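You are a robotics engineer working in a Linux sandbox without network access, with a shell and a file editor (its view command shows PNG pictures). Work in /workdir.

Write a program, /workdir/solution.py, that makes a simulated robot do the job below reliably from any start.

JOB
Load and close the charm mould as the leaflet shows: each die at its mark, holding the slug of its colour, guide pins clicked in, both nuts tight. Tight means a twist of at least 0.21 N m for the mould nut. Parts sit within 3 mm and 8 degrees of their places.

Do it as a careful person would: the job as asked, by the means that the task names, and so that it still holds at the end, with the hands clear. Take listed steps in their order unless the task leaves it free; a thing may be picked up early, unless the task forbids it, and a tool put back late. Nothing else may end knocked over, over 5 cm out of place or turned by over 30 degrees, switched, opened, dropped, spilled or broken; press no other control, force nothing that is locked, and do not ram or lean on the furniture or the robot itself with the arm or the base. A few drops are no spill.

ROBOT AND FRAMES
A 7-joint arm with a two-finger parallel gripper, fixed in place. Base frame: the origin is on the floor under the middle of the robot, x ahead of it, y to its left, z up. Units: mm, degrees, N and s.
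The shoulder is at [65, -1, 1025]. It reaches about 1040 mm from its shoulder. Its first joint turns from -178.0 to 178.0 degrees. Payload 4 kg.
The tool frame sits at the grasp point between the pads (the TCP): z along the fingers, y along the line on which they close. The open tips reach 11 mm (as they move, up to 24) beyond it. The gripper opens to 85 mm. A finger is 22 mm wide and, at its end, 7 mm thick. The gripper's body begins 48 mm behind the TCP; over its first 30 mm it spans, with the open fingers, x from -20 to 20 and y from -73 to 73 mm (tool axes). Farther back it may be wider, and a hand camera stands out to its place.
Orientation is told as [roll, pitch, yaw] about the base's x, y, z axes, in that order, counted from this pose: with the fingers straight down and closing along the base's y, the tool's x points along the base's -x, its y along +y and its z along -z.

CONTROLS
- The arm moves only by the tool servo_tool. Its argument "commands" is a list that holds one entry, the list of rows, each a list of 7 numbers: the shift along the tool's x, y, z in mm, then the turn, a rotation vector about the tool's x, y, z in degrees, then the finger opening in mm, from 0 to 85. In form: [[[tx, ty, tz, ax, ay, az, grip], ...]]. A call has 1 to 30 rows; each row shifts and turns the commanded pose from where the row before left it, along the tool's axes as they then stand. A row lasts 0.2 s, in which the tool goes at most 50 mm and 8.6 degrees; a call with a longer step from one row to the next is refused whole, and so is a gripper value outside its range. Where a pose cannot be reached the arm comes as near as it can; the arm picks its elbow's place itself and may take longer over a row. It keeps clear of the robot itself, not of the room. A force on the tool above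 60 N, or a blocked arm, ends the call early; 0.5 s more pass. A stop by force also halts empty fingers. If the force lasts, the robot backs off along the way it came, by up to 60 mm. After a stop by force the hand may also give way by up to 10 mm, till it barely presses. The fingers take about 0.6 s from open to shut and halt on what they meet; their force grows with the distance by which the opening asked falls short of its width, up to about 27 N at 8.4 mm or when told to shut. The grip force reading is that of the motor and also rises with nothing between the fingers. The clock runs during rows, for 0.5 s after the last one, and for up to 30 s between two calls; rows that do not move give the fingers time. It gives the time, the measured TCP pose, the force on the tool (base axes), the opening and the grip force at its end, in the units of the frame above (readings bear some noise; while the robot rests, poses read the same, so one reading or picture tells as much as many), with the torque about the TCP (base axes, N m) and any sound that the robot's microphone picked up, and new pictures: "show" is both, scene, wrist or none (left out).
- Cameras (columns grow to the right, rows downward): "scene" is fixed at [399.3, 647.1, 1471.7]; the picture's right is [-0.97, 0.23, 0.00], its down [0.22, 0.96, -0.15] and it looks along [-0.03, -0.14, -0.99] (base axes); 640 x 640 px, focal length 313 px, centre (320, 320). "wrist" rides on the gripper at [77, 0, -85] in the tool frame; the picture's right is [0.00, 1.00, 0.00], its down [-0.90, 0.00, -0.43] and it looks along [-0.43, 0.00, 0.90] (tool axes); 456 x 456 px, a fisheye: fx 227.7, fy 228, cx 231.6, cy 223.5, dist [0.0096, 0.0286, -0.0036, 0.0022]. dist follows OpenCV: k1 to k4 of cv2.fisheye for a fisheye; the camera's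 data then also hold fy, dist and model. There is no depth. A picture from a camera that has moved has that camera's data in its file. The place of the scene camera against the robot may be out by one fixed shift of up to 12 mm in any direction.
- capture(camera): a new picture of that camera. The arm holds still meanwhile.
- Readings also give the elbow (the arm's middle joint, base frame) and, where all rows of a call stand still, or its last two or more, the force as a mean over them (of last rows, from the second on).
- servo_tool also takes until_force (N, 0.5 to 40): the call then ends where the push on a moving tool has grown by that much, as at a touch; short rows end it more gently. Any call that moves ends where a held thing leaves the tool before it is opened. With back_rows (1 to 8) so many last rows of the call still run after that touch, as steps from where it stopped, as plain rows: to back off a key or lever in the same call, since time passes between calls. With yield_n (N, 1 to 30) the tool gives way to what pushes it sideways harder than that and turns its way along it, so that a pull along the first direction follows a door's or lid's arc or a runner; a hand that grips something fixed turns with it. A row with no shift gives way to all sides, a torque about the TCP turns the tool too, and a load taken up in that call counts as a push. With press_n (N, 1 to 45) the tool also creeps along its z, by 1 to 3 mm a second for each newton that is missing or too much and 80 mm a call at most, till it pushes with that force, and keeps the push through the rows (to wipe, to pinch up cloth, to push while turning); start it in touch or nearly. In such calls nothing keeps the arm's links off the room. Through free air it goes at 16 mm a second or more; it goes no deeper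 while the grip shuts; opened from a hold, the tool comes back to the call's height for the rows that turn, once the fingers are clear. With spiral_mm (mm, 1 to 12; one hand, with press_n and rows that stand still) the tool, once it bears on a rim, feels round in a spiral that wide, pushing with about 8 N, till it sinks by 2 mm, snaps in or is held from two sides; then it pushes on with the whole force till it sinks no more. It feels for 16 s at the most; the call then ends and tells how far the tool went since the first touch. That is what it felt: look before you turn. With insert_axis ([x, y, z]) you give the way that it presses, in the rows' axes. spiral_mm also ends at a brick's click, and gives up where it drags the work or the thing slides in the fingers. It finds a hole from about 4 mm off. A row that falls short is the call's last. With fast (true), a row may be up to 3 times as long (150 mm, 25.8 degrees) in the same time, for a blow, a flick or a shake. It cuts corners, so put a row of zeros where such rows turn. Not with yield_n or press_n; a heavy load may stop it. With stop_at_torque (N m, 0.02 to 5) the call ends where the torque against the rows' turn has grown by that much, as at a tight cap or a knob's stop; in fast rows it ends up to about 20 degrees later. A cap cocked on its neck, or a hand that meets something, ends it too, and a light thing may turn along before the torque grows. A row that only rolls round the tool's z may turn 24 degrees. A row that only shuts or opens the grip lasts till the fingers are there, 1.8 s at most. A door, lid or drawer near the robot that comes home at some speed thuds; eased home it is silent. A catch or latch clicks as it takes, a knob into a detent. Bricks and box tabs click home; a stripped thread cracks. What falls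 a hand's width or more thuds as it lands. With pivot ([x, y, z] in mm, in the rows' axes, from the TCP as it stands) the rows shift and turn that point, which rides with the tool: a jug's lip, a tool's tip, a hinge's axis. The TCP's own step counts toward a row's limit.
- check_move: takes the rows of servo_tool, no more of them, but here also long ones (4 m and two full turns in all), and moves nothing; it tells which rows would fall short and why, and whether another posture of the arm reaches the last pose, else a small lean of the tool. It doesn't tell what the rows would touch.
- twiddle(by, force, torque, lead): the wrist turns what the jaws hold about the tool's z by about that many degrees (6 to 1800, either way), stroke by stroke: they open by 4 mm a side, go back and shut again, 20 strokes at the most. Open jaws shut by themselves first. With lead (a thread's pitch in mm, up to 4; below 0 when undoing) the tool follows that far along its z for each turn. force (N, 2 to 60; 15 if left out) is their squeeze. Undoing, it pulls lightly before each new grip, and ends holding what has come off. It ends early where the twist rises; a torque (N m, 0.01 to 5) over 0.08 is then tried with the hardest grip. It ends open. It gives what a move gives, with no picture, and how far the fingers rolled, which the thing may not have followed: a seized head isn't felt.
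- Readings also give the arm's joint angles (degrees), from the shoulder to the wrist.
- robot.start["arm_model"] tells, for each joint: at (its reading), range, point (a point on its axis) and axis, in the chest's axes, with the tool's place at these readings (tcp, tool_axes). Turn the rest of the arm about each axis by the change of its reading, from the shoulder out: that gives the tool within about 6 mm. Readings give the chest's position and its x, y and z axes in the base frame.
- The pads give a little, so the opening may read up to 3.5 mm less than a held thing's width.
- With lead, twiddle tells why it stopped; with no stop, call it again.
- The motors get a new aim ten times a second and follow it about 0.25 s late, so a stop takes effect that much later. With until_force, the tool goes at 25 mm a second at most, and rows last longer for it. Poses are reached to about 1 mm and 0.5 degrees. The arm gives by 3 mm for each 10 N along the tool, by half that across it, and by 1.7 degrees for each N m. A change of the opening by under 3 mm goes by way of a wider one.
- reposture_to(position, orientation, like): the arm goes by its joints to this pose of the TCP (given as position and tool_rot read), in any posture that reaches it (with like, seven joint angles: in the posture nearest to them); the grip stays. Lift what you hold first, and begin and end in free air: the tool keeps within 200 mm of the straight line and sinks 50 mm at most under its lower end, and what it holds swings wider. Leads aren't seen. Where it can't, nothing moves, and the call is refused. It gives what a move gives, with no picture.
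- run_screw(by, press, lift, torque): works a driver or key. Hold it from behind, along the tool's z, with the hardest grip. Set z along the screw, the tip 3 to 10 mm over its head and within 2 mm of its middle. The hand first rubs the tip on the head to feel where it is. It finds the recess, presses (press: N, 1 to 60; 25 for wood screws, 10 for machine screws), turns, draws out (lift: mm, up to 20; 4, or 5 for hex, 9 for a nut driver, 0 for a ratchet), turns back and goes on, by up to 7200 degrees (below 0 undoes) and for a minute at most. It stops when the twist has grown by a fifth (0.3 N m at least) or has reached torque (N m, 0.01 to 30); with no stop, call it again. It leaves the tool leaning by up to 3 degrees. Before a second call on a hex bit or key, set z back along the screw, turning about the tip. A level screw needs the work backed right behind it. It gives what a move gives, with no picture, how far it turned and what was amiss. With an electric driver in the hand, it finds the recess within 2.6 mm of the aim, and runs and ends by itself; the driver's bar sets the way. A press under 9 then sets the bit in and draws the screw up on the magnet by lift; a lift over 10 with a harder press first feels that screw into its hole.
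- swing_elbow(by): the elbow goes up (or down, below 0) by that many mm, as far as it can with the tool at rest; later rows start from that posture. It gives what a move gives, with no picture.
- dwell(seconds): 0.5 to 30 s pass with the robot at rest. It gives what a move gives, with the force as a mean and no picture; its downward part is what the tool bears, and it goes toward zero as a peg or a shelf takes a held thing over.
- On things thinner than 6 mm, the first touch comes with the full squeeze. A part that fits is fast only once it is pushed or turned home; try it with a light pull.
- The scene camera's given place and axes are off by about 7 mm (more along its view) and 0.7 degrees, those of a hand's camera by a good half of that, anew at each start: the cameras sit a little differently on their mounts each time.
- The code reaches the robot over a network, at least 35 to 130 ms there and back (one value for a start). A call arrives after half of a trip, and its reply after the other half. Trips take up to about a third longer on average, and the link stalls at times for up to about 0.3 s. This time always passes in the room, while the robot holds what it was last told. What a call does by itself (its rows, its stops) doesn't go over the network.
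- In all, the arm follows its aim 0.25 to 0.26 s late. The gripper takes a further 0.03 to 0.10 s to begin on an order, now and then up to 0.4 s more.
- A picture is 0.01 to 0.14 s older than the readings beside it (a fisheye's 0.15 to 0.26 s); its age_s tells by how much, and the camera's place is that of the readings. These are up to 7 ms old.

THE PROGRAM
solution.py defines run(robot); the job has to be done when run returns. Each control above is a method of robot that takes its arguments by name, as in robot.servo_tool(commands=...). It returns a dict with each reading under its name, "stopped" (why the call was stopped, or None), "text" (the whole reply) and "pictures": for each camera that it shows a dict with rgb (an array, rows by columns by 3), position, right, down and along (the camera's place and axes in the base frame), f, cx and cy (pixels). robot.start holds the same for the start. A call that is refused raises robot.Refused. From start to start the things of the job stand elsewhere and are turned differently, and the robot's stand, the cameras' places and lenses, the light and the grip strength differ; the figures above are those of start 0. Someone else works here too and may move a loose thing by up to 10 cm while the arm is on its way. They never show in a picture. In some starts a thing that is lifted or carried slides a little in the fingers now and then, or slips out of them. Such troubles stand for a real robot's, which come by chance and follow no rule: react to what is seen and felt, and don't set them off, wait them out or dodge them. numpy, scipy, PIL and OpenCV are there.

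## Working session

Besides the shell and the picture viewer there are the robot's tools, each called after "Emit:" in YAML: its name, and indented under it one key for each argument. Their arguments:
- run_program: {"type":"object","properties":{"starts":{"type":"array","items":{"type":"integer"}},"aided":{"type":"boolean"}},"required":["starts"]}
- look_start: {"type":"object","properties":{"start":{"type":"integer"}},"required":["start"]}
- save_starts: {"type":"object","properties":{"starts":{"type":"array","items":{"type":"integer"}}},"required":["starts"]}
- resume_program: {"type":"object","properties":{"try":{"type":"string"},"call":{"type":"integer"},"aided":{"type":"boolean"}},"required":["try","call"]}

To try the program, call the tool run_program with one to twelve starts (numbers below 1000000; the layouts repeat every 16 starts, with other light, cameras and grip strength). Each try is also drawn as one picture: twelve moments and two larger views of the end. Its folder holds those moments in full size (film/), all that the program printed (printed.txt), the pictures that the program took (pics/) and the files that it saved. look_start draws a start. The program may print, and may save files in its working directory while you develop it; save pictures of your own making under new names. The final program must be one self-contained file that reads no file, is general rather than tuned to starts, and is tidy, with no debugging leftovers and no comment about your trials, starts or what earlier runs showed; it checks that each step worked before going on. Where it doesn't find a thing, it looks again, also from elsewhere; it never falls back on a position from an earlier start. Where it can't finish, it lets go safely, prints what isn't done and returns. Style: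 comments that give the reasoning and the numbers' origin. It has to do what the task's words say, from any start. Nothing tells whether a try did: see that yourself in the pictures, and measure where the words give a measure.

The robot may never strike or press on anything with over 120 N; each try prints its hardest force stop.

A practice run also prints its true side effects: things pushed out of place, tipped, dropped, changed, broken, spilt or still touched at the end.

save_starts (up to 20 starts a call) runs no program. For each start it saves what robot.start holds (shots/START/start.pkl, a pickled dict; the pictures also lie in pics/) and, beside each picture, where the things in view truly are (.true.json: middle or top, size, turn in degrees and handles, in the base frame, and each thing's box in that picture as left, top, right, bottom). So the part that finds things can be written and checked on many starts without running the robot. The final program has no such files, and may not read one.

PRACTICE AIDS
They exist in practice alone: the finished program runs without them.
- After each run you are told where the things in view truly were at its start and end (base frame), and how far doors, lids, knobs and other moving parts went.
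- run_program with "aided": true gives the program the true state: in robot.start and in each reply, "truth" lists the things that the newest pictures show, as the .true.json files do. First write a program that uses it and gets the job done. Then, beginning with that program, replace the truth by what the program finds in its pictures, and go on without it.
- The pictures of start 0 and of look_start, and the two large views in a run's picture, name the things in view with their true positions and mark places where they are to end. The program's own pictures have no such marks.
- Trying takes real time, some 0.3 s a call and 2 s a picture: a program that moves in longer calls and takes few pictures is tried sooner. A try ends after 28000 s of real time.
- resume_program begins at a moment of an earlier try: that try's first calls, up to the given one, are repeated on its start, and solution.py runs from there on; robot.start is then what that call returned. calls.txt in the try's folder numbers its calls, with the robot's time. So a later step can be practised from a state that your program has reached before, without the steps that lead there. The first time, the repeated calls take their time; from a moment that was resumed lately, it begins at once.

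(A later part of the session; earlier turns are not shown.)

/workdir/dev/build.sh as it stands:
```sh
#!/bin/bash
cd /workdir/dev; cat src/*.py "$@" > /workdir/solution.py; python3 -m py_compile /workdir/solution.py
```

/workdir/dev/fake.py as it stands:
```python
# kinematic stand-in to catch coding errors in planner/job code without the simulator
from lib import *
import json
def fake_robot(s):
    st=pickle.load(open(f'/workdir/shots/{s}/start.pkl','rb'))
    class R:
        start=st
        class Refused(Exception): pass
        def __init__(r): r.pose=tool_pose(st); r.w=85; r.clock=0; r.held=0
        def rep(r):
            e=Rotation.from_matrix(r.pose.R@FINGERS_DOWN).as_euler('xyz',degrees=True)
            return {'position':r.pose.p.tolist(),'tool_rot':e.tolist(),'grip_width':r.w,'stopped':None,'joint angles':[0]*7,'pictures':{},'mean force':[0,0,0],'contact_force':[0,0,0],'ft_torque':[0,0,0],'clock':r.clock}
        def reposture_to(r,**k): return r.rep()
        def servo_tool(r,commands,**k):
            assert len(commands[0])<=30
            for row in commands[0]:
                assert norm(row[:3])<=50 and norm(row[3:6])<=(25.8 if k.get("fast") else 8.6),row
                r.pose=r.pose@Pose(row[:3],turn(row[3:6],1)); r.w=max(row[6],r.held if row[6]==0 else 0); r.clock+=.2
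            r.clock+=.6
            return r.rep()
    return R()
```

```bash
cd /workdir/dev; rm -rf src_v6b; cat g5.py; ./build.sh; time python3 g5.py 9 2>&1 | tail -20; python3 -m pyflakes /workdir/solution.py 2>&1 | head; cat hook1.py
```

```text
from fake import *
import lib
for s in map(int,sys.argv[1:]):
    r=fake_robot(s); j=Job(r)
    T=json.load(open(f'/workdir/shots/{s}/pics/000_scene.true.json'))['things']; TT=[t for t in map(thing_of,T) if t]
    j.base=[t for t in TT if t.kind is BASE][0]; j.parts=[t for t in TT if t.kind is not BASE]; j.table=780.; j.base.marks=COLOURS
    for t,c in zip([t for t in TT if t.kind is SLUG],COLOURS): t.colour=c
    pl=[t for t in TT if t.kind is PLATE][0]; R=turn(UP,-45); c=pl.pose.p-R@[-45,60,0]; c[2]=784.5; j.board=Thing(BOARD,Pose(c,R))
    lib.View=lambda reply,m:type('V',(),dict(tool=tool_pose(reply),camera=tool_pose(reply),project=lambda s,p:p[:,:2]))()
    def ff(t,*a,**k): t.score=1; return 1
    lib.fit=ff; j.check_grip=lambda v:None; j.follow_base=lambda v:True; j.confirm=lambda t,seat,v:setattr(t,'seat',seat); out=[]
    f0=Job.fetch; 
    def fetch(t,seat):
        r.held=t.kind.width; t0=time.time(); o=f0(j,t,seat); out.append(f'{t.kind.name[:3]} l{angle(j.arm.aim.R[:,2],-UP):.0f} {time.time()-t0:.0f}s'); return o
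    j.fetch=fetch
    def lower(goal): j.arm.move(goal); j.arm.heard='snap'; return 0
    j.lower=lower
    j.survey=lambda a:None; j.take_stock=lambda *a:None
    j.parts=[t for t in j.parts if t.kind is not PIN]+[Thing(PIN,Pose(p)) for p in socket_places(j.board)]
    p0=j.play; cnt=[0]
    def play(n):
        z=n.seat.p[2]; p0(n); n.seat.p[2]=z; g,y=j.strokes[n]; out.append(f'STROKE l{angle(g.R[:,2],-UP):.0f} {np.ptp(y)}'); cnt[0]+=1; return 3 if cnt[0]==3 else 0
    j.play=play; s0=j.screw
    def screw(n,d):
        s0(n,d); out.append(f'scr{d:.0f}'); return 10 if d==135 else None
    j.screw=screw
    j.work(); print(s,round(r.clock),' | '.join(out))
9 782 die l22 1s | die l12 0s | die l12 0s | die l0 0s | slu l22 2s | slu l12 2s | slu l12 2s | slu l0 2s | pin l22 2s | pin l0 2s | pla l12 0s | col l22 2s | col l0 2s | nut l22 2s | scr1872 | STROKE l30 90.0 | nut l0 2s | scr1872 | STROKE l0 135.0 | scr135 | scr135 | STROKE l30 90.0 | STROKE l0 135.0 | scr-173 | scr-317 | STROKE l0 135.0 | STROKE l30 90.0 | scr135 | scr135 | STROKE l0 135.0 | STROKE l30 90.0
python3.13: No module named pyflakes
import json as _js
def _fmt(t): return f'{t} {t.score:.2f} {terr(t)}'
_survey = Bench.survey
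def survey(self, aside):
    _survey(self, aside); _LAST[0] = list(_TRUTH); _JOB[0] = self
    say('mount', self.mount.p, rotvec(self.mount.R), 'table', self.table, 'marks', self.base.marks, 'leaflet', self.leaflet and (self.leaflet.pose.p, self.leaflet.score))
    for t in self.things(): say('  ', _fmt(t))
    _state(self)
    TT = [t for t in map(thing_of, _TRUTH) if t and t.kind is not BASE]
    bad = [t for t in self.parts if not any(o.kind is t.kind and norm(o.pose.p - t.pose.p) < 5 for o in TT)]
    if TT and bad or len(self.parts) != 15 or not self.leaflet: print('survey bad', list(map(str, bad)), len(self.parts), bool(self.leaflet))
Bench.survey = survey
_stock = Bench.take_stock
def take_stock(self, more):
    say('> stock', self.spot, more, 'call', len(_LOG)); _state(self); t0 = _tm.process_time()
    _stock(self, more); _state(self); say('< stock cpu', _tm.process_time() - t0, len(self.parts))
    for t in self.things():
        if not t.seat: say('  ', _fmt(t))
Bench.take_stock = take_stock
_wrap(Job, 'fetch', lambda s, r, *a: f'lean {angle(s.arm.aim.R[:,2],-UP):.0f}')
_wrap(Job, 'lower', lambda s, r, *a: f'short {r:.1f}')
_wrap(Job, 'confirm', lambda s, r, t, seat, v: 'off %.1f %.1f %.1f' % s.misfit(t, seat))
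_wrap(Job, 'push_home')
_wrap(Job, "reach_nut", lambda s, r, n: f"lean {angle(s.strokes[n][0].R[:,2],-UP):.0f} {np.ptp(s.strokes[n][1]):.0f}")
_wrap(Job, 'play', lambda s, r, *a: f'play {r:.2f}')
_wrap(Job, 'screw', lambda s, r, *a: f'{a[1]:.0f}>{r if r is None else round(r)}')
_wrap(Job, 'put_down')
_wrap(Job, 'dab')
_wrap(Job, 'shift_plate')
_wrap(Job, 'free_hand')
_grip = Job.check_grip
def check_grip(self, view):
    a = self.in_hand; _grip(self, view); d = a.inverse @ self.in_hand
    say('  grip', self.held, self.in_hand.p - a.p, rotvec(d.R), terr(self.held))
    if norm(d.p) > 2: print('slid', self.held, d.p.round(1), terr(self.held))
Job.check_grip = check_grip
_base = Job.check_base
def check_base(self, *views):
    a = self.base.pose; _base(self, *views); say('  base', self.base.score, self.base.pose.p - a.p, terr(self.base))
Job.check_base = check_base
def run(robot):
    try:
        job = Job(_Spy(robot)); job.work()
        if robot.start.get('truth'):
            job.view_of(job.base.pose.p, UP * 260); _state(job); B = [t for t in _LAST[0] if t['name'] == 'mould base'][0]; P = thing_of(B).pose.inverse
            say('END', ' '.join(f"{t['name'].split()[-1][:3]}{P(t['centre']).round(0).astype(int).tolist()}t{t['tilt']}" for t in _LAST[0] if 'yaw' in t and thing_of(t) and t is not B))
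        if '_after' in globals(): _after(job)
    except Exception: print(_tb.format_exc()[-700:])
    _pk.dump(_LOG, open('log.pkl', 'wb'))
real	0m33.430s
user	0m32.237s
sys	0m0.331s
```

```bash
cd /workdir/dev; cp -r src src_v7; ./build.sh; md5sum /workdir/solution.py; wc /workdir/solution.py
```

```text
beb0ee45bc6c743101433d3132fe48f1  /workdir/solution.py
 1801 12121 94515 /workdir/solution.py
```

Emit:
run_program:
  starts: [132,139,141,142,134,138]

```text
start 132: the program ran to its end; ended at 1051 s after 671 calls; force stops 0; side effects: none; picture: runs/019_start132/film.png
truly, at the start (base frame, mm): mould base middle [143.0, 578.0, 822.0], turned -62.0 degrees; heart die middle [298.0, 283.0, 800.0], turned -45.0 degrees; plastic slug middle [280.0, 381.0, 796.0], turned -45.0 degrees; star die middle [154.0, 339.0, 791.0], turned -154.0 degrees; plastic slug middle [353.0, 307.0, 796.0], turned -45.0 degrees; flower die middle [344.0, 238.0, 800.0], turned -45.0 degrees; plastic slug middle [252.0, 427.0, 796.0], turned 164.0 degrees; butterfly die middle [210.0, 295.0, 791.0], turned -17.0 degrees; plastic slug middle [317.0, 344.0, 796.0], turned -45.0 degrees; pressure plate middle [378.0, 393.0, 814.0], turned -45.0 degrees; steel collar middle [417.0, 265.0, 794.0], turned 172.0 degrees; steel collar middle [454.0, 202.0, 794.0], turned -85.0 degrees; guide pin middle [520.0, 265.0, 817.0], turned -45.0 degrees; mould nut middle [297.0, 182.0, 785.0], turned 18.0 degrees; guide pin middle [481.0, 226.0, 817.0], turned -45.0 degrees; mould nut middle [421.0, 164.0, 794.0], turned 31.0 degrees
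truly, at the end (base frame, mm): mould base middle [143.0, 578.0, 822.0], turned -62.0 degrees; pressure plate middle [144.0, 578.0, 844.0], turned -62.0 degrees; guide pin middle [176.0, 473.0, 824.0], turned -47.0 degrees; mould nut middle [210.0, 487.0, 852.0], turned -6.0 degrees; mould parts board middle [368.0, 318.0, 791.0], turned -45.0 degrees; heart charm middle [417.0, 574.0, 785.0], turned -45.0 degrees; baking paper middle [616.0, 416.0, 782.0]; baking paper middle [638.0, 436.0, 782.0]; baking paper middle [651.0, 422.0, 781.0]; marbled plastic slab middle [631.0, 476.0, 783.0], turned -45.0 degrees; rose charm middle [389.0, 623.0, 785.0], turned -45.0 degrees; star charm middle [445.0, 617.0, 784.0], turned -45.0 degrees; silicone spatula middle [542.0, 573.0, 783.0], turned -46.0 degrees; baking paper middle [668.0, 437.0, 781.0]
Setback: the jaws did not close on the red slug.

start 139: the program ran to its end; ended at 904 s after 479 calls; force stops 0; side effects: none; picture: runs/019_start139/film.png
truly, at the start (base frame, mm): mould base middle [162.0, 503.0, 822.0], turned -157.0 degrees; heart die middle [297.0, 219.0, 796.0], turned 113.0 degrees; plastic slug middle [315.0, 345.0, 796.0], turned -45.0 degrees; star die middle [189.0, 315.0, 791.0], turned 2.0 degrees; plastic slug middle [389.0, 272.0, 796.0], turned -45.0 degrees; flower die middle [379.0, 202.0, 800.0], turned -45.0 degrees; plastic slug middle [279.0, 382.0, 796.0], turned -45.0 degrees; butterfly die middle [261.0, 255.0, 796.0], turned 158.0 degrees; plastic slug middle [352.0, 308.0, 796.0], turned -45.0 degrees; pressure plate middle [414.0, 357.0, 814.0], turned -45.0 degrees; steel collar middle [401.0, 127.0, 785.0], turned -138.0 degrees; steel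 collar middle [567.0, 278.0, 785.0], turned -142.0 degrees; guide pin middle [555.0, 230.0, 817.0], turned -45.0 degrees; mould nut middle [426.0, 161.0, 794.0], turned -45.0 degrees; guide pin middle [516.0, 191.0, 817.0], turned -45.0 degrees; mould nut middle [485.0, 148.0, 794.0], turned 140.0 degrees
truly, at the end (base frame, mm): mould base middle [162.0, 502.0, 822.0], turned -157.0 degrees; pressure plate middle [162.0, 503.0, 844.0], turned -157.0 degrees; steel collar middle [66.0, 443.0, 841.0], turned -125.0 degrees; steel collar middle [258.0, 561.0, 842.0], turned -151.0 degrees; guide pin middle [269.0, 526.0, 824.0], turned -37.0 degrees; mould nut middle [259.0, 562.0, 852.0], turned -85.0 degrees; guide pin middle [55.0, 479.0, 824.0], turned -52.0 degrees; mould nut middle [65.0, 443.0, 852.0], turned 136.0 degrees; mould parts board middle [403.0, 283.0, 791.0], turned -45.0 degrees; heart charm middle [453.0, 539.0, 785.0], turned -45.0 degrees; baking paper middle [651.0, 381.0, 782.0]; baking paper middle [673.0, 400.0, 782.0]; rose charm middle [425.0, 587.0, 785.0], turned -45.0 degrees; baking paper middle [686.0, 386.0, 781.0]; marbled plastic slab middle [667.0, 440.0, 784.0], turned -45.0 degrees; star charm middle [480.0, 582.0, 784.0], turned -45.0 degrees
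Setback: the nut slipped out.

start 141: the program ran to its end; ended at 1609 s after 737 calls; force stops 0; side effects: none; picture: runs/019_start141/film.png
truly, at the start (base frame, mm): mould base middle [268.0, 649.0, 822.0], turned -134.0 degrees; heart die middle [369.0, 283.0, 800.0], turned -45.0 degrees; plastic slug middle [351.0, 380.0, 796.0], turned -45.0 degrees; star die middle [208.0, 375.0, 791.0], turned -86.0 degrees; plastic slug middle [414.0, 301.0, 796.0], turned -114.0 degrees; flower die middle [431.0, 241.0, 800.0], turned -30.0 degrees; plastic slug middle [314.0, 417.0, 796.0], turned -45.0 degrees; butterfly die middle [336.0, 337.0, 800.0], turned 55.0 degrees; plastic slug middle [387.0, 344.0, 796.0], turned -45.0 degrees; pressure plate middle [449.0, 392.0, 814.0], turned -45.0 degrees; steel collar middle [306.0, 551.0, 785.0], turned -4.0 degrees; steel collar middle [620.0, 297.0, 785.0], turned -98.0 degrees; guide pin middle [590.0, 265.0, 817.0], turned -45.0 degrees; mould nut middle [461.0, 197.0, 794.0], turned -45.0 degrees; guide pin middle [552.0, 226.0, 817.0], turned -45.0 degrees; mould nut middle [439.0, 124.0, 785.0], turned 129.0 degrees
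truly, at the end (base frame, mm): mould base middle [276.0, 664.0, 822.0], turned -133.0 degrees; pressure plate middle [276.0, 664.0, 844.0], turned -133.0 degrees; steel collar middle [212.0, 569.0, 841.0], turned -109.0 degrees; guide pin middle [365.0, 729.0, 825.0], turned -43.0 degrees; mould nut middle [340.0, 757.0, 854.0], turned -141.0 degrees; guide pin middle [188.0, 599.0, 824.0], turned -42.0 degrees; mould nut middle [212.0, 570.0, 852.0], turned 90.0 degrees; mould parts board middle [438.0, 318.0, 791.0], turned -45.0 degrees; heart charm middle [488.0, 574.0, 785.0], turned -45.0 degrees; baking paper middle [687.0, 416.0, 782.0]; baking paper middle [709.0, 436.0, 782.0]; rose charm middle [460.0, 623.0, 785.0], turned -45.0 degrees; baking paper middle [722.0, 421.0, 781.0]; marbled plastic slab middle [702.0, 476.0, 783.0], turned -45.0 degrees; star charm middle [516.0, 617.0, 784.0], turned -45.0 degrees; silicone spatula middle [613.0, 573.0, 783.0], turned -46.0 degrees
Setback: the yellow die slipped out.
Setback: the nut slipped out.
Setback: the nut slipped out.
Setback: the arm was stopped: stopped in row 3: the held thing left the tool; the commanded pose is now the measured one.
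Setback: the arm was stopped: stopped in row 3: the held thing left the tool; the commanded pose is now the measured one.
Setback: the arm was stopped: stopped in row 3: the held thing left the tool; the commanded pose is now the measured one.
Setback: the mould is not to be seen.
Setback: the base is not where it was.

start 142: the program ran to its end; ended at 860 s after 473 calls; force stops 0; side effects: none; picture: runs/019_start142/film.png
truly, at the start (base frame, mm): mould base middle [236.0, 504.0, 822.0], turned -100.0 degrees; heart die middle [454.0, 233.0, 800.0], turned -120.0 degrees; plastic slug middle [398.0, 348.0, 796.0], turned -44.0 degrees; star die middle [314.0, 360.0, 800.0], turned 121.0 degrees; plastic slug middle [473.0, 276.0, 796.0], turned -44.0 degrees; flower die middle [412.0, 176.0, 791.0], turned -134.0 degrees; plastic slug middle [361.0, 384.0, 796.0], turned -44.0 degrees; butterfly die middle [356.0, 219.0, 791.0], turned 159.0 degrees; plastic slug middle [436.0, 312.0, 796.0], turned -44.0 degrees; pressure plate middle [496.0, 362.0, 814.0], turned -44.0 degrees; steel collar middle [545.0, 207.0, 794.0], turned 100.0 degrees; steel collar middle [585.0, 154.0, 794.0], turned -119.0 degrees; guide pin middle [640.0, 238.0, 817.0], turned -44.0 degrees; mould nut middle [512.0, 166.0, 794.0], turned -44.0 degrees; guide pin middle [602.0, 198.0, 817.0], turned -44.0 degrees; mould nut middle [470.0, 112.0, 785.0], turned 124.0 degrees
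truly, at the end (base frame, mm): mould base middle [235.0, 503.0, 822.0], turned -100.0 degrees; pressure plate middle [235.0, 504.0, 844.0], turned -100.0 degrees; steel collar middle [238.0, 617.0, 842.0], turned 100.0 degrees; guide pin middle [273.0, 606.0, 824.0], turned -54.0 degrees; mould nut middle [237.0, 617.0, 852.0], turned -79.0 degrees; guide pin middle [196.0, 400.0, 824.0], turned -26.0 degrees; mould nut middle [232.0, 390.0, 852.0], turned 87.0 degrees; mould parts board middle [487.0, 288.0, 791.0], turned -44.0 degrees; heart charm middle [523.0, 539.0, 785.0], turned -45.0 degrees; baking paper middle [722.0, 381.0, 782.0]; baking paper middle [744.0, 400.0, 782.0]; baking paper middle [757.0, 386.0, 781.0]; marbled plastic slab middle [737.0, 441.0, 783.0], turned -45.0 degrees; rose charm middle [495.0, 587.0, 785.0], turned -45.0 degrees; star charm middle [551.0, 582.0, 784.0], turned -45.0 degrees; silicone spatula middle [648.0, 538.0, 783.0], turned -46.0 degrees

start 134: the program ran to its end; ended at 1328 s after 647 calls; force stops 0; side effects: none; picture: runs/019_start134/film.png
truly, at the start (base frame, mm): mould base middle [286.0, 619.0, 822.0], turned 11.0 degrees; heart die middle [358.0, 280.0, 791.0], turned -26.0 degrees; plastic slug middle [386.0, 416.0, 796.0], turned -45.0 degrees; star die middle [314.0, 409.0, 800.0], turned -45.0 degrees; plastic slug middle [459.0, 342.0, 796.0], turned -45.0 degrees; flower die middle [421.0, 236.0, 796.0], turned -24.0 degrees; plastic slug middle [331.0, 454.0, 796.0], turned 47.0 degrees; butterfly die middle [305.0, 340.0, 791.0], turned 47.0 degrees; plastic slug middle [423.0, 379.0, 796.0], turned -45.0 degrees; pressure plate middle [484.0, 428.0,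 814.0], turned -45.0 degrees; steel collar middle [575.0, 294.0, 794.0], turned 40.0 degrees; steel collar middle [634.0, 353.0, 789.0], turned 124.0 degrees; guide pin middle [626.0, 301.0, 817.0], turned -45.0 degrees; mould nut middle [496.0, 232.0, 794.0], turned -45.0 degrees; guide pin middle [587.0, 262.0, 817.0], turned -45.0 degrees; mould nut middle [484.0, 158.0, 785.0], turned -175.0 degrees
truly, at the end (base frame, mm): mould base middle [294.0, 603.0, 822.0], turned 2.0 degrees; pressure plate middle [294.0, 603.0, 844.0], turned 2.0 degrees; steel collar middle [183.0, 582.0, 842.0], turned 31.0 degrees; guide pin middle [403.0, 587.0, 825.0], turned -43.0 degrees; mould nut middle [183.0, 581.0, 852.0], turned -87.0 degrees; guide pin middle [185.0, 619.0, 824.0], turned -43.0 degrees; mould nut middle [405.0, 624.0, 853.0], turned 150.0 degrees; mould parts board middle [474.0, 354.0, 791.0], turned -45.0 degrees; heart charm middle [523.0, 610.0, 785.0], turned -45.0 degrees; baking paper middle [722.0, 452.0, 782.0]; baking paper middle [744.0, 471.0, 782.0]; baking paper middle [757.0, 457.0, 781.0]; rose charm middle [495.0, 658.0, 785.0], turned -45.0 degrees; marbled plastic slab middle [737.0, 511.0, 783.0], turned -45.0 degrees; star charm middle [551.0, 653.0, 784.0], turned -45.0 degrees; silicone spatula middle [648.0, 609.0, 783.0], turned -46.0 degrees
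Setback: the collar had to be set aside first.
Setback: the collar had to be set aside first.
Setback: the loose base turns along with the nut.
Setback: the loose base turns along with the nut.
Setback: the loose base turns along with the nut.

start 138: the program ran to its end; ended at 1057 s after 519 calls; force stops 0; side effects: none; picture: runs/019_start138/film.png
truly, at the start (base frame, mm): mould base middle [169.0, 569.0, 822.0], turned 29.0 degrees; heart die middle [445.0, 213.0, 800.0], turned 173.0 degrees; plastic slug middle [386.0, 345.0, 796.0], turned -45.0 degrees; star die middle [298.0, 279.0, 791.0], turned -165.0 degrees; plastic slug middle [460.0, 272.0, 796.0], turned -45.0 degrees; flower die middle [464.0, 107.0, 791.0], turned 158.0 degrees; plastic slug middle [349.0, 382.0, 796.0], turned -45.0 degrees; butterfly die middle [362.0, 240.0, 798.0], turned 68.0 degrees; plastic slug middle [423.0, 308.0, 796.0], turned -45.0 degrees; pressure plate middle [484.0, 357.0, 814.0], turned -45.0 degrees; steel collar middle [280.0, 418.0, 785.0], turned 101.0 degrees; steel collar middle [650.0, 270.0, 785.0], turned 26.0 degrees; guide pin middle [626.0, 230.0, 817.0], turned -45.0 degrees; mould nut middle [496.0, 161.0, 794.0], turned -45.0 degrees; guide pin middle [587.0, 191.0, 817.0], turned -45.0 degrees; mould nut middle [537.0, 120.0, 794.0], turned -45.0 degrees
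truly, at the end (base frame, mm): mould base middle [168.0, 570.0, 822.0], turned 28.0 degrees; star die middle [148.0, 559.0, 807.0], turned -152.0 degrees; flower die middle [190.0, 582.0, 807.0], turned 118.0 degrees; butterfly die middle [232.0, 604.0, 807.0], turned 118.0 degrees; pressure plate middle [168.0, 570.0, 844.0], turned -151.0 degrees; steel collar middle [78.0, 502.0, 842.0], turned 95.0 degrees; steel collar middle [258.0, 639.0, 841.0], turned 19.0 degrees; guide pin middle [273.0, 604.0, 824.0], turned -47.0 degrees; mould nut middle [78.0, 502.0, 852.0], turned -92.0 degrees; guide pin middle [64.0, 536.0, 824.0], turned 165.0 degrees; mould nut middle [259.0, 638.0, 852.0], turned -84.0 degrees; mould parts board middle [474.0, 283.0, 791.0], turned -45.0 degrees; heart charm middle [523.0, 539.0, 785.0], turned -45.0 degrees; baking paper middle [722.0, 381.0, 782.0]; baking paper middle [744.0, 400.0, 782.0]; baking paper middle [757.0, 386.0, 781.0]
Setback: the red die is not where it was.
Setback: the green die slipped out.
Setback: the pin slipped out.
```

View /workdir/runs/019_start141/film.png

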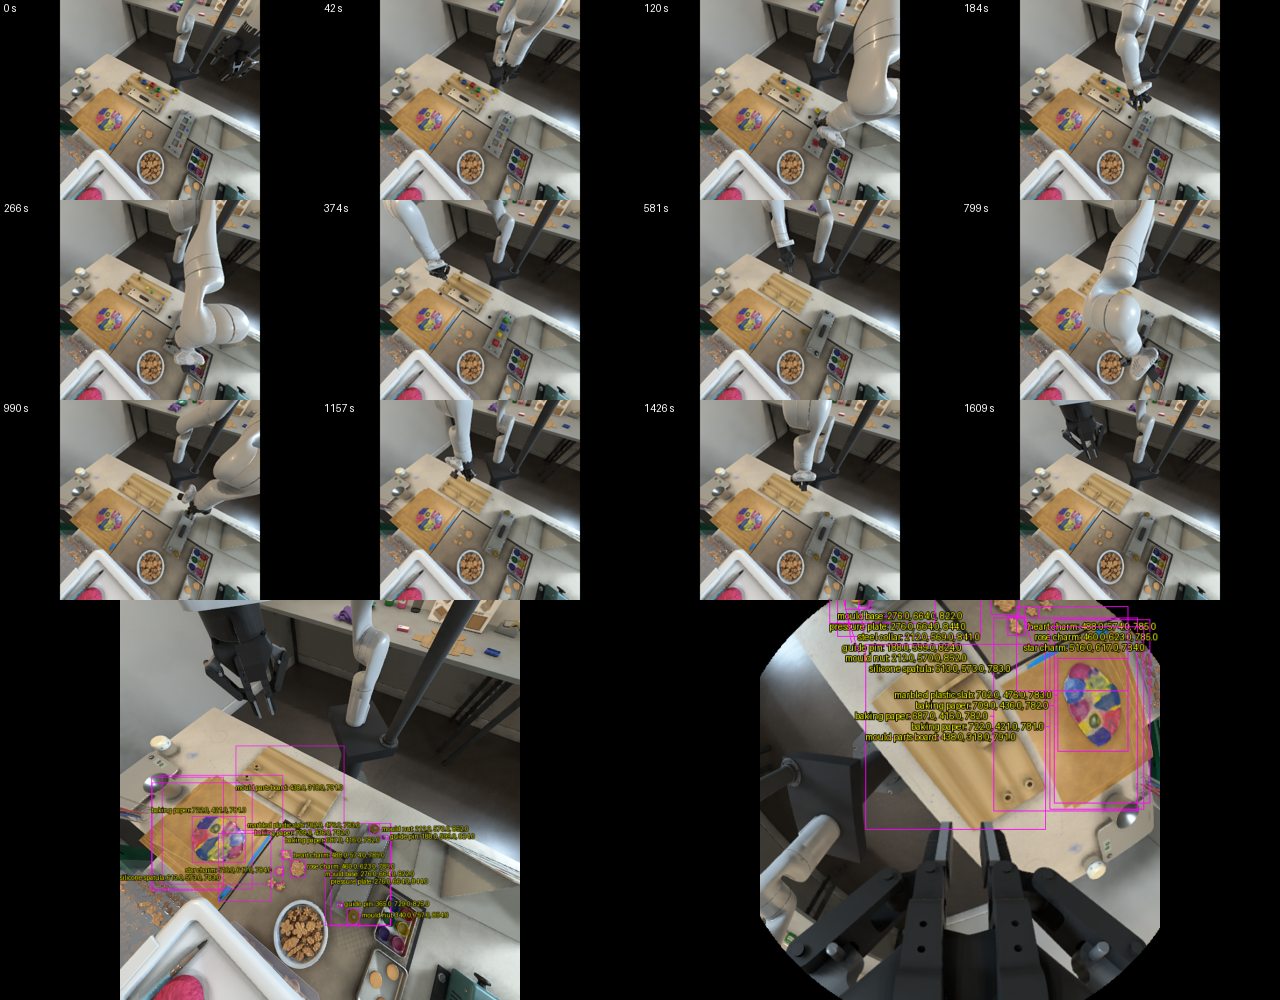

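```bash
cd /workdir/runs/019_start141; ls; ls film | head -30; ls pics | wc -l; head -5 calls.txt; tail -5 calls.txt; cat printed.txt
```

```text
calls.txt
film
film.png
pics
printed.txt
solution.py
00_0s.png
01_42s.png
02_120s.png
03_184s.png
04_266s.png
05_374s.png
06_581s.png
07_799s.png
08_990s.png
09_1157s.png
10_1426s.png
11_1609s.png
432
1 0.8 s servo_tool
2 3.0 s servo_tool
3 4.5 s servo_tool
4 6.0 s servo_tool
5 8.5 s servo_tool
733 1602.0 s servo_tool
734 1603.2 s servo_tool
735 1605.0 s servo_tool
736 1605.8 s servo_tool
737 1609.2 s servo_tool
Setback: the yellow die slipped out.
Setback: the nut slipped out.
Setback: the nut slipped out.
Setback: the arm was stopped: stopped in row 3: the held thing left the tool; the commanded pose is now the measured one.
Setback: the arm was stopped: stopped in row 3: the held thing left the tool; the commanded pose is now the measured one.
Setback: the arm was stopped: stopped in row 3: the held thing left the tool; the commanded pose is now the measured one.
Setback: the mould is not to be seen.
Setback: the base is not where it was.
```

```bash
cd /workdir/runs/019_start141; ls pics | grep png | tr '\n' ' '; cat pics/$(ls pics | grep json | sed -n 100p); awk '{printf "%s:%s ", $1,$2}' calls.txt | fold -w 200 | tail -28; cat /workdir/dev/mont.py
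```

```text
000_scene.png 000_wrist.png 002_wrist.png 003_wrist.png 004_wrist.png 006_wrist.png 007_wrist.png 009_wrist.png 012_wrist.png 013_wrist.png 015_wrist.png 016_wrist.png 018_wrist.png 019_wrist.png 022_wrist.png 024_wrist.png 025_wrist.png 027_wrist.png 036_wrist.png 042_wrist.png 044_wrist.png 052_wrist.png 055_wrist.png 056_wrist.png 058_wrist.png 059_wrist.png 060_wrist.png 062_wrist.png 064_wrist.png 067_wrist.png 068_wrist.png 070_wrist.png 071_wrist.png 072_wrist.png 082_wrist.png 087_wrist.png 090_wrist.png 096_wrist.png 102_wrist.png 103_wrist.png 111_wrist.png 117_wrist.png 118_wrist.png 126_wrist.png 138_wrist.png 139_wrist.png 140_wrist.png 141_wrist.png 149_wrist.png 154_wrist.png 155_wrist.png 163_wrist.png 168_wrist.png 169_wrist.png 177_wrist.png 178_wrist.png 183_wrist.png 185_wrist.png 192_wrist.png 199_wrist.png 200_wrist.png 207_wrist.png 208_wrist.png 214_wrist.png 216_wrist.png 222_wrist.png 228_wrist.png 229_wrist.png 237_wrist.png 238_wrist.png 242_wrist.png 243_wrist.png 251_wrist.png 260_wrist.png 262_wrist.png 269_wrist.png 271_wrist.png 272_wrist.png 273_wrist.png 276_wrist.png 278_wrist.png 279_wrist.png 281_wrist.png 284_wrist.png 285_wrist.png 286_wrist.png 287_wrist.png 288_wrist.png 297_wrist.png 298_wrist.png 299_wrist.png 301_wrist.png 303_wrist.png 304_wrist.png 307_wrist.png 309_wrist.png 310_wrist.png 311_wrist.png 312_wrist.png 313_wrist.png 320_wrist.png 321_wrist.png 326_wrist.png 327_wrist.png 442_wrist.png 456_wrist.png 470_wrist.png 478_wrist.png 483_wrist.png 484_wrist.png 534_wrist.png 548_wrist.png 562_wrist.png 570_wrist.png 583_wrist.png 592_wrist.png 597_wrist.png 598_wrist.png 599_wrist.png 600_wrist.png 601_wrist.png 602_wrist.png 606_wrist.png 608_wrist.png 609_wrist.png 610_wrist.png 611_wrist.png 612_wrist.png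 614_wrist.png 617_wrist.png 618_wrist.png 619_wrist.png 620_wrist.png 621_wrist.png 626_wrist.png 627_wrist.png 628_wrist.png 629_wrist.png 633_wrist.png 638_wrist.png 639_wrist.png 640_wrist.png 641_wrist.png 642_wrist.png 643_wrist.png 645_wrist.png 646_wrist.png 647_wrist.png 651_wrist.png 656_wrist.png 657_wrist.png 658_wrist.png 659_wrist.png 662_wrist.png 664_wrist.png 665_wrist.png 666_wrist.png 667_wrist.png 668_wrist.png 670_wrist.png 672_wrist.png 673_wrist.png 674_wrist.png 675_wrist.png 677_wrist.png 682_wrist.png 683_wrist.png 686_wrist.png 688_wrist.png 690_wrist.png 691_wrist.png 692_wrist.png 693_wrist.png 695_wrist.png 697_wrist.png 698_wrist.png 699_wrist.png 701_wrist.png 703_wrist.png 704_wrist.png 706_wrist.png 708_wrist.png 709_wrist.png 710_wrist.png 712_wrist.png 714_wrist.png 715_wrist.png 717_wrist.png 718_wrist.png 719_wrist.png 724_wrist.png 725_wrist.png 726_wrist.png 727_wrist.png 731_wrist.png 732_wrist.png 733_wrist.png 735_wrist.png 736_wrist.png 737_wrist.png 739_wrist.png 741_wrist.png 743_wrist.png 744_wrist.png 745_wrist.png 746_wrist.png 751_wrist.png 752_wrist.png 753_wrist.png 757_wrist.png 762_wrist.png 763_wrist.png 764_wrist.png 768_wrist.png 783_wrist.png 796_wrist.png {"position": [339.2, 652.1, 976.3], "right": [0.6165, 0.7873, 0.0048], "down": [0.7858, -0.6156, 0.0584], "along": [0.049, -0.0322, -0.9983], "f": 227.7, "cx": 231.6, "cy": 223.5, "fy": 228.0, "dist": [0.0096, 0.0286, -0.0036, 0.0022], "model": "fisheye", "age_s": 0.231} 215:449.4 216:453.5 217:454.7 218:455.7 219:456.9 220:458.1 221:459.2 222:461.3 223:463.1 224:464.1 225:465.7 226:470.8 227:472.1 228:473.1 229:474.6 230:475.6 231:476.9 232:477.8 233:482.0 234:482.9
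 235:486.3 236:489.2 237:492.2 238:495.5 239:500.7 240:504.4 241:507.7 242:511.2 243:514.9 244:517.8 245:520.9 246:523.6 247:527.5 248:531.0 249:535.0 250:545.1 251:546.6 252:547.6 253:549.2 254:550.2
 255:551.4 256:552.5 257:553.5 258:556.2 259:558.8 260:560.9 261:564.9 262:570.1 263:573.8 264:577.0 265:580.5 266:584.3 267:587.2 268:590.3 269:593.0 270:596.9 271:600.5 272:604.5 273:614.2 274:615.7
 275:617.2 276:618.2 277:619.5 278:620.5 279:623.3 280:624.8 281:625.9 282:626.9 283:628.6 284:629.6 285:631.2 286:639.6 287:641.8 288:643.0 289:644.0 290:647.1 291:648.2 292:651.4 293:652.6 294:653.6
 295:656.6 296:657.6 297:660.8 298:662.0 299:663.0 300:666.1 301:667.1 302:671.1 303:672.3 304:673.3 305:676.3 306:677.3 307:680.7 308:681.9 309:682.9 310:685.9 311:686.9 312:690.9 313:692.2 314:693.2
 315:696.3 316:697.3 317:701.0 318:702.9 319:703.9 320:707.0 321:708.0 322:711.4 323:712.6 324:713.6 325:716.6 326:718.1 327:721.4 328:722.6 329:723.6 330:726.6 331:727.7 332:730.9 333:732.1 334:733.1
 335:736.1 336:737.1 337:740.3 338:741.5 339:742.5 340:745.6 341:746.6 342:749.8 343:751.0 344:752.8 345:755.9 346:756.9 347:760.1 348:761.3 349:762.3 350:765.3 351:766.3 352:769.9 353:771.1 354:772.1
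 355:775.2 356:776.2 357:779.5 358:780.6 359:782.3 360:785.3 361:786.3 362:789.8 363:791.0 364:792.0 365:795.0 366:796.0 367:799.2 368:800.4 369:801.4 370:804.5 371:805.5 372:808.7 373:809.9 374:810.9
 375:814.0 376:815.4 377:818.6 378:820.0 379:821.0 380:824.0 381:825.0 382:828.2 383:829.6 384:830.6 385:833.6 386:834.6 387:838.0 388:839.3 389:840.3 390:842.9 391:843.9 392:844.9 393:846.5 394:850.1
 395:851.9 396:853.2 397:854.2 398:855.2 399:857.1 400:858.3 401:859.9 402:860.9 403:861.9 404:862.9 405:864.6 406:866.0 407:866.9 408:868.5 409:869.7 410:870.9 411:871.9 412:872.9 413:874.7 414:875.9
 415:876.8 416:877.8 417:878.9 418:879.9 419:881.8 420:883.0 421:884.5 422:886.7 423:891.4 424:892.9 425:894.0 426:895.6 427:897.4 428:898.6 429:899.5 430:903.5 431:904.7 432:905.8 433:907.3 434:908.5
 435:910.1 436:912.1 437:915.9 438:917.0 439:918.0 440:921.9 441:922.9 442:927.1 443:928.3 444:929.3 445:933.0 446:934.0 447:938.3 448:939.5 449:940.6 450:944.3 451:945.3 452:949.2 453:950.5 454:951.5
 455:955.2 456:956.2 457:960.1 458:961.3 459:962.4 460:966.2 461:967.2 462:971.3 463:972.5 464:973.5 465:977.3 466:978.3 467:982.2 468:983.5 469:984.9 470:988.6 471:989.6 472:993.7 473:994.9 474:996.0
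 475:999.8 476:1000.9 477:1004.8 478:1006.0 479:1007.0 480:1008.5 481:1009.5 482:1010.3 483:1011.1 484:1013.5 485:1014.8 486:1015.9 487:1016.9 488:1018.6 489:1019.8 490:1020.6 491:1021.6 492:1022.6 49
3:1023.6 494:1025.5 495:1026.7 496:1027.5 497:1028.4 498:1030.8 499:1033.8 500:1035.1 501:1036.1 502:1039.2 503:1040.4 504:1043.6 505:1045.7 506:1046.8 507:1048.6 508:1050.1 509:1051.0 510:1051.8 511:
1054.3 512:1058.1 513:1059.3 514:1060.3 515:1064.5 516:1065.5 517:1066.4 518:1067.2 519:1069.7 520:1071.9 521:1073.0 522:1074.0 523:1077.3 524:1078.3 525:1081.7 526:1082.8 527:1083.8 528:1085.7 529:10
87.1 530:1088.7 531:1090.3 532:1092.8 533:1096.6 534:1097.8 535:1099.0 536:1103.2 537:1104.2 538:1105.0 539:1105.9 540:1108.4 541:1110.7 542:1111.8 543:1112.9 544:1115.1 545:1116.3 546:1117.6 547:1119
.0 548:1120.3 549:1121.7 550:1123.0 551:1124.8 552:1125.9 553:1128.2 554:1130.6 555:1132.5 556:1135.2 557:1137.3 558:1141.3 559:1144.9 560:1148.5 561:1151.3 562:1154.3 563:1157.3 564:1160.0 565:1164.0
 566:1167.6 567:1171.6 568:1183.9 569:1186.8 570:1188.0 571:1189.0 572:1190.1 573:1191.3 574:1192.6 575:1194.0 576:1195.3 577:1196.8 578:1197.8 579:1198.7 580:1201.7 581:1205.5 582:1206.7 583:1207.8 5
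84:1210.3 585:1211.5 586:1212.8 587:1214.2 588:1215.5 589:1216.8 590:1218.9 591:1220.2 592:1221.6 593:1222.9 594:1224.8 595:1225.6 596:1226.5 597:1229.0 598:1231.1 599:1232.3 600:1233.4 601:1234.6 602
:1235.8 603:1237.1 604:1238.5 605:1240.1 606:1241.1 607:1242.2 608:1243.6 609:1244.8 610:1246.8 611:1249.2 612:1254.8 613:1258.4 614:1261.9 615:1264.8 616:1267.7 617:1270.9 618:1273.5 619:1277.5 620:1
281.1 621:1285.1 622:1302.8 623:1305.0 624:1306.3 625:1307.3 626:1308.9 627:1310.1 628:1312.5 629:1313.5 630:1314.8 631:1316.4 632:1317.7 633:1319.9 634:1321.0 635:1322.7 636:1327.7 637:1331.3 638:133
4.9 639:1337.8 640:1340.7 641:1343.9 642:1346.5 643:1350.5 644:1354.2 645:1358.3 646:1389.1 647:1391.4 648:1394.0 649:1395.3 650:1397.0 651:1398.2 652:1402.6 653:1406.3 654:1409.9 655:1413.1 656:1416.
0 657:1419.1 658:1421.7 659:1425.7 660:1429.3 661:1433.3 662:1452.9 663:1456.2 664:1457.5 665:1458.7 666:1459.9 667:1461.2 668:1463.6 669:1465.0 670:1466.4 671:1469.1 672:1470.1 673:1471.2 674:1473.0 
675:1475.5 676:1478.2 677:1479.4 678:1483.6 679:1487.2 680:1490.8 681:1493.8 682:1496.7 683:1499.8 684:1502.4 685:1506.4 686:1510.1 687:1514.1 688:1535.6 689:1539.7 690:1541.7 691:1542.7 692:1543.9 69
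3:1545.2 694:1547.6 695:1549.0 696:1550.5 697:1551.3 698:1552.2 699:1555.5 700:1559.3 701:1560.5 702:1561.5 703:1563.2 704:1564.5 705:1565.8 706:1567.1 707:1568.3 708:1569.3 709:1570.1 710:1573.5 711:
1574.8 712:1575.8 713:1576.8 714:1578.6 715:1579.8 716:1580.7 717:1581.7 718:1582.7 719:1583.7 720:1585.6 721:1586.8 722:1587.8 723:1588.7 724:1591.2 725:1592.5 726:1593.5 727:1595.1 728:1596.4 729:15
97.2 730:1598.2 731:1599.2 732:1600.2 733:1602.0 734:1603.2 735:1605.0 736:1605.8 737:1609.2 import sys,cv2,numpy as np
out=sys.argv[1]; cols=int(sys.argv[2]); sc=float(sys.argv[3]); fs=sys.argv[4:]
ims=[cv2.imread(f) for f in fs]
h,w=ims[0].shape[:2]; h=int(h*sc); w=int(w*sc)
ims=[cv2.resize(i,(w,h),interpolation=cv2.INTER_CUBIC if sc>1 else cv2.INTER_AREA) for i in ims]
for i,f in zip(ims,fs): cv2.putText(i,f.split('/')[-1][:-4],(4,14),0,.45,(0,255,255),1)
while len(ims)%cols: ims.append(np.zeros_like(ims[0]))
cv2.imwrite(out,np.vstack([np.hstack(ims[i:i+cols]) for i in range(0,len(ims),cols)]))
```

```bash
cd /workdir/runs/019_start141/pics; python3 /workdir/dev/mont.py /workdir/pics/m141a.png 5 0.6 $(for n in 592 597 598 599 600 601 602 606 626 627 628 629 633 638 639 640 641 642 643 645 646 647 651 656 657; do echo ${n}_wrist.png; done); python3 /workdir/dev/mont.py /workdir/pics/m141b.png 5 0.6 $(for n in 658 659 677 682 683 686 688 690 699 701 703 715 717 718 719 724 725 726 727 731 732 733 751 752 753; do echo ${n}_wrist.png; done)
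```

```text
(no output)
```

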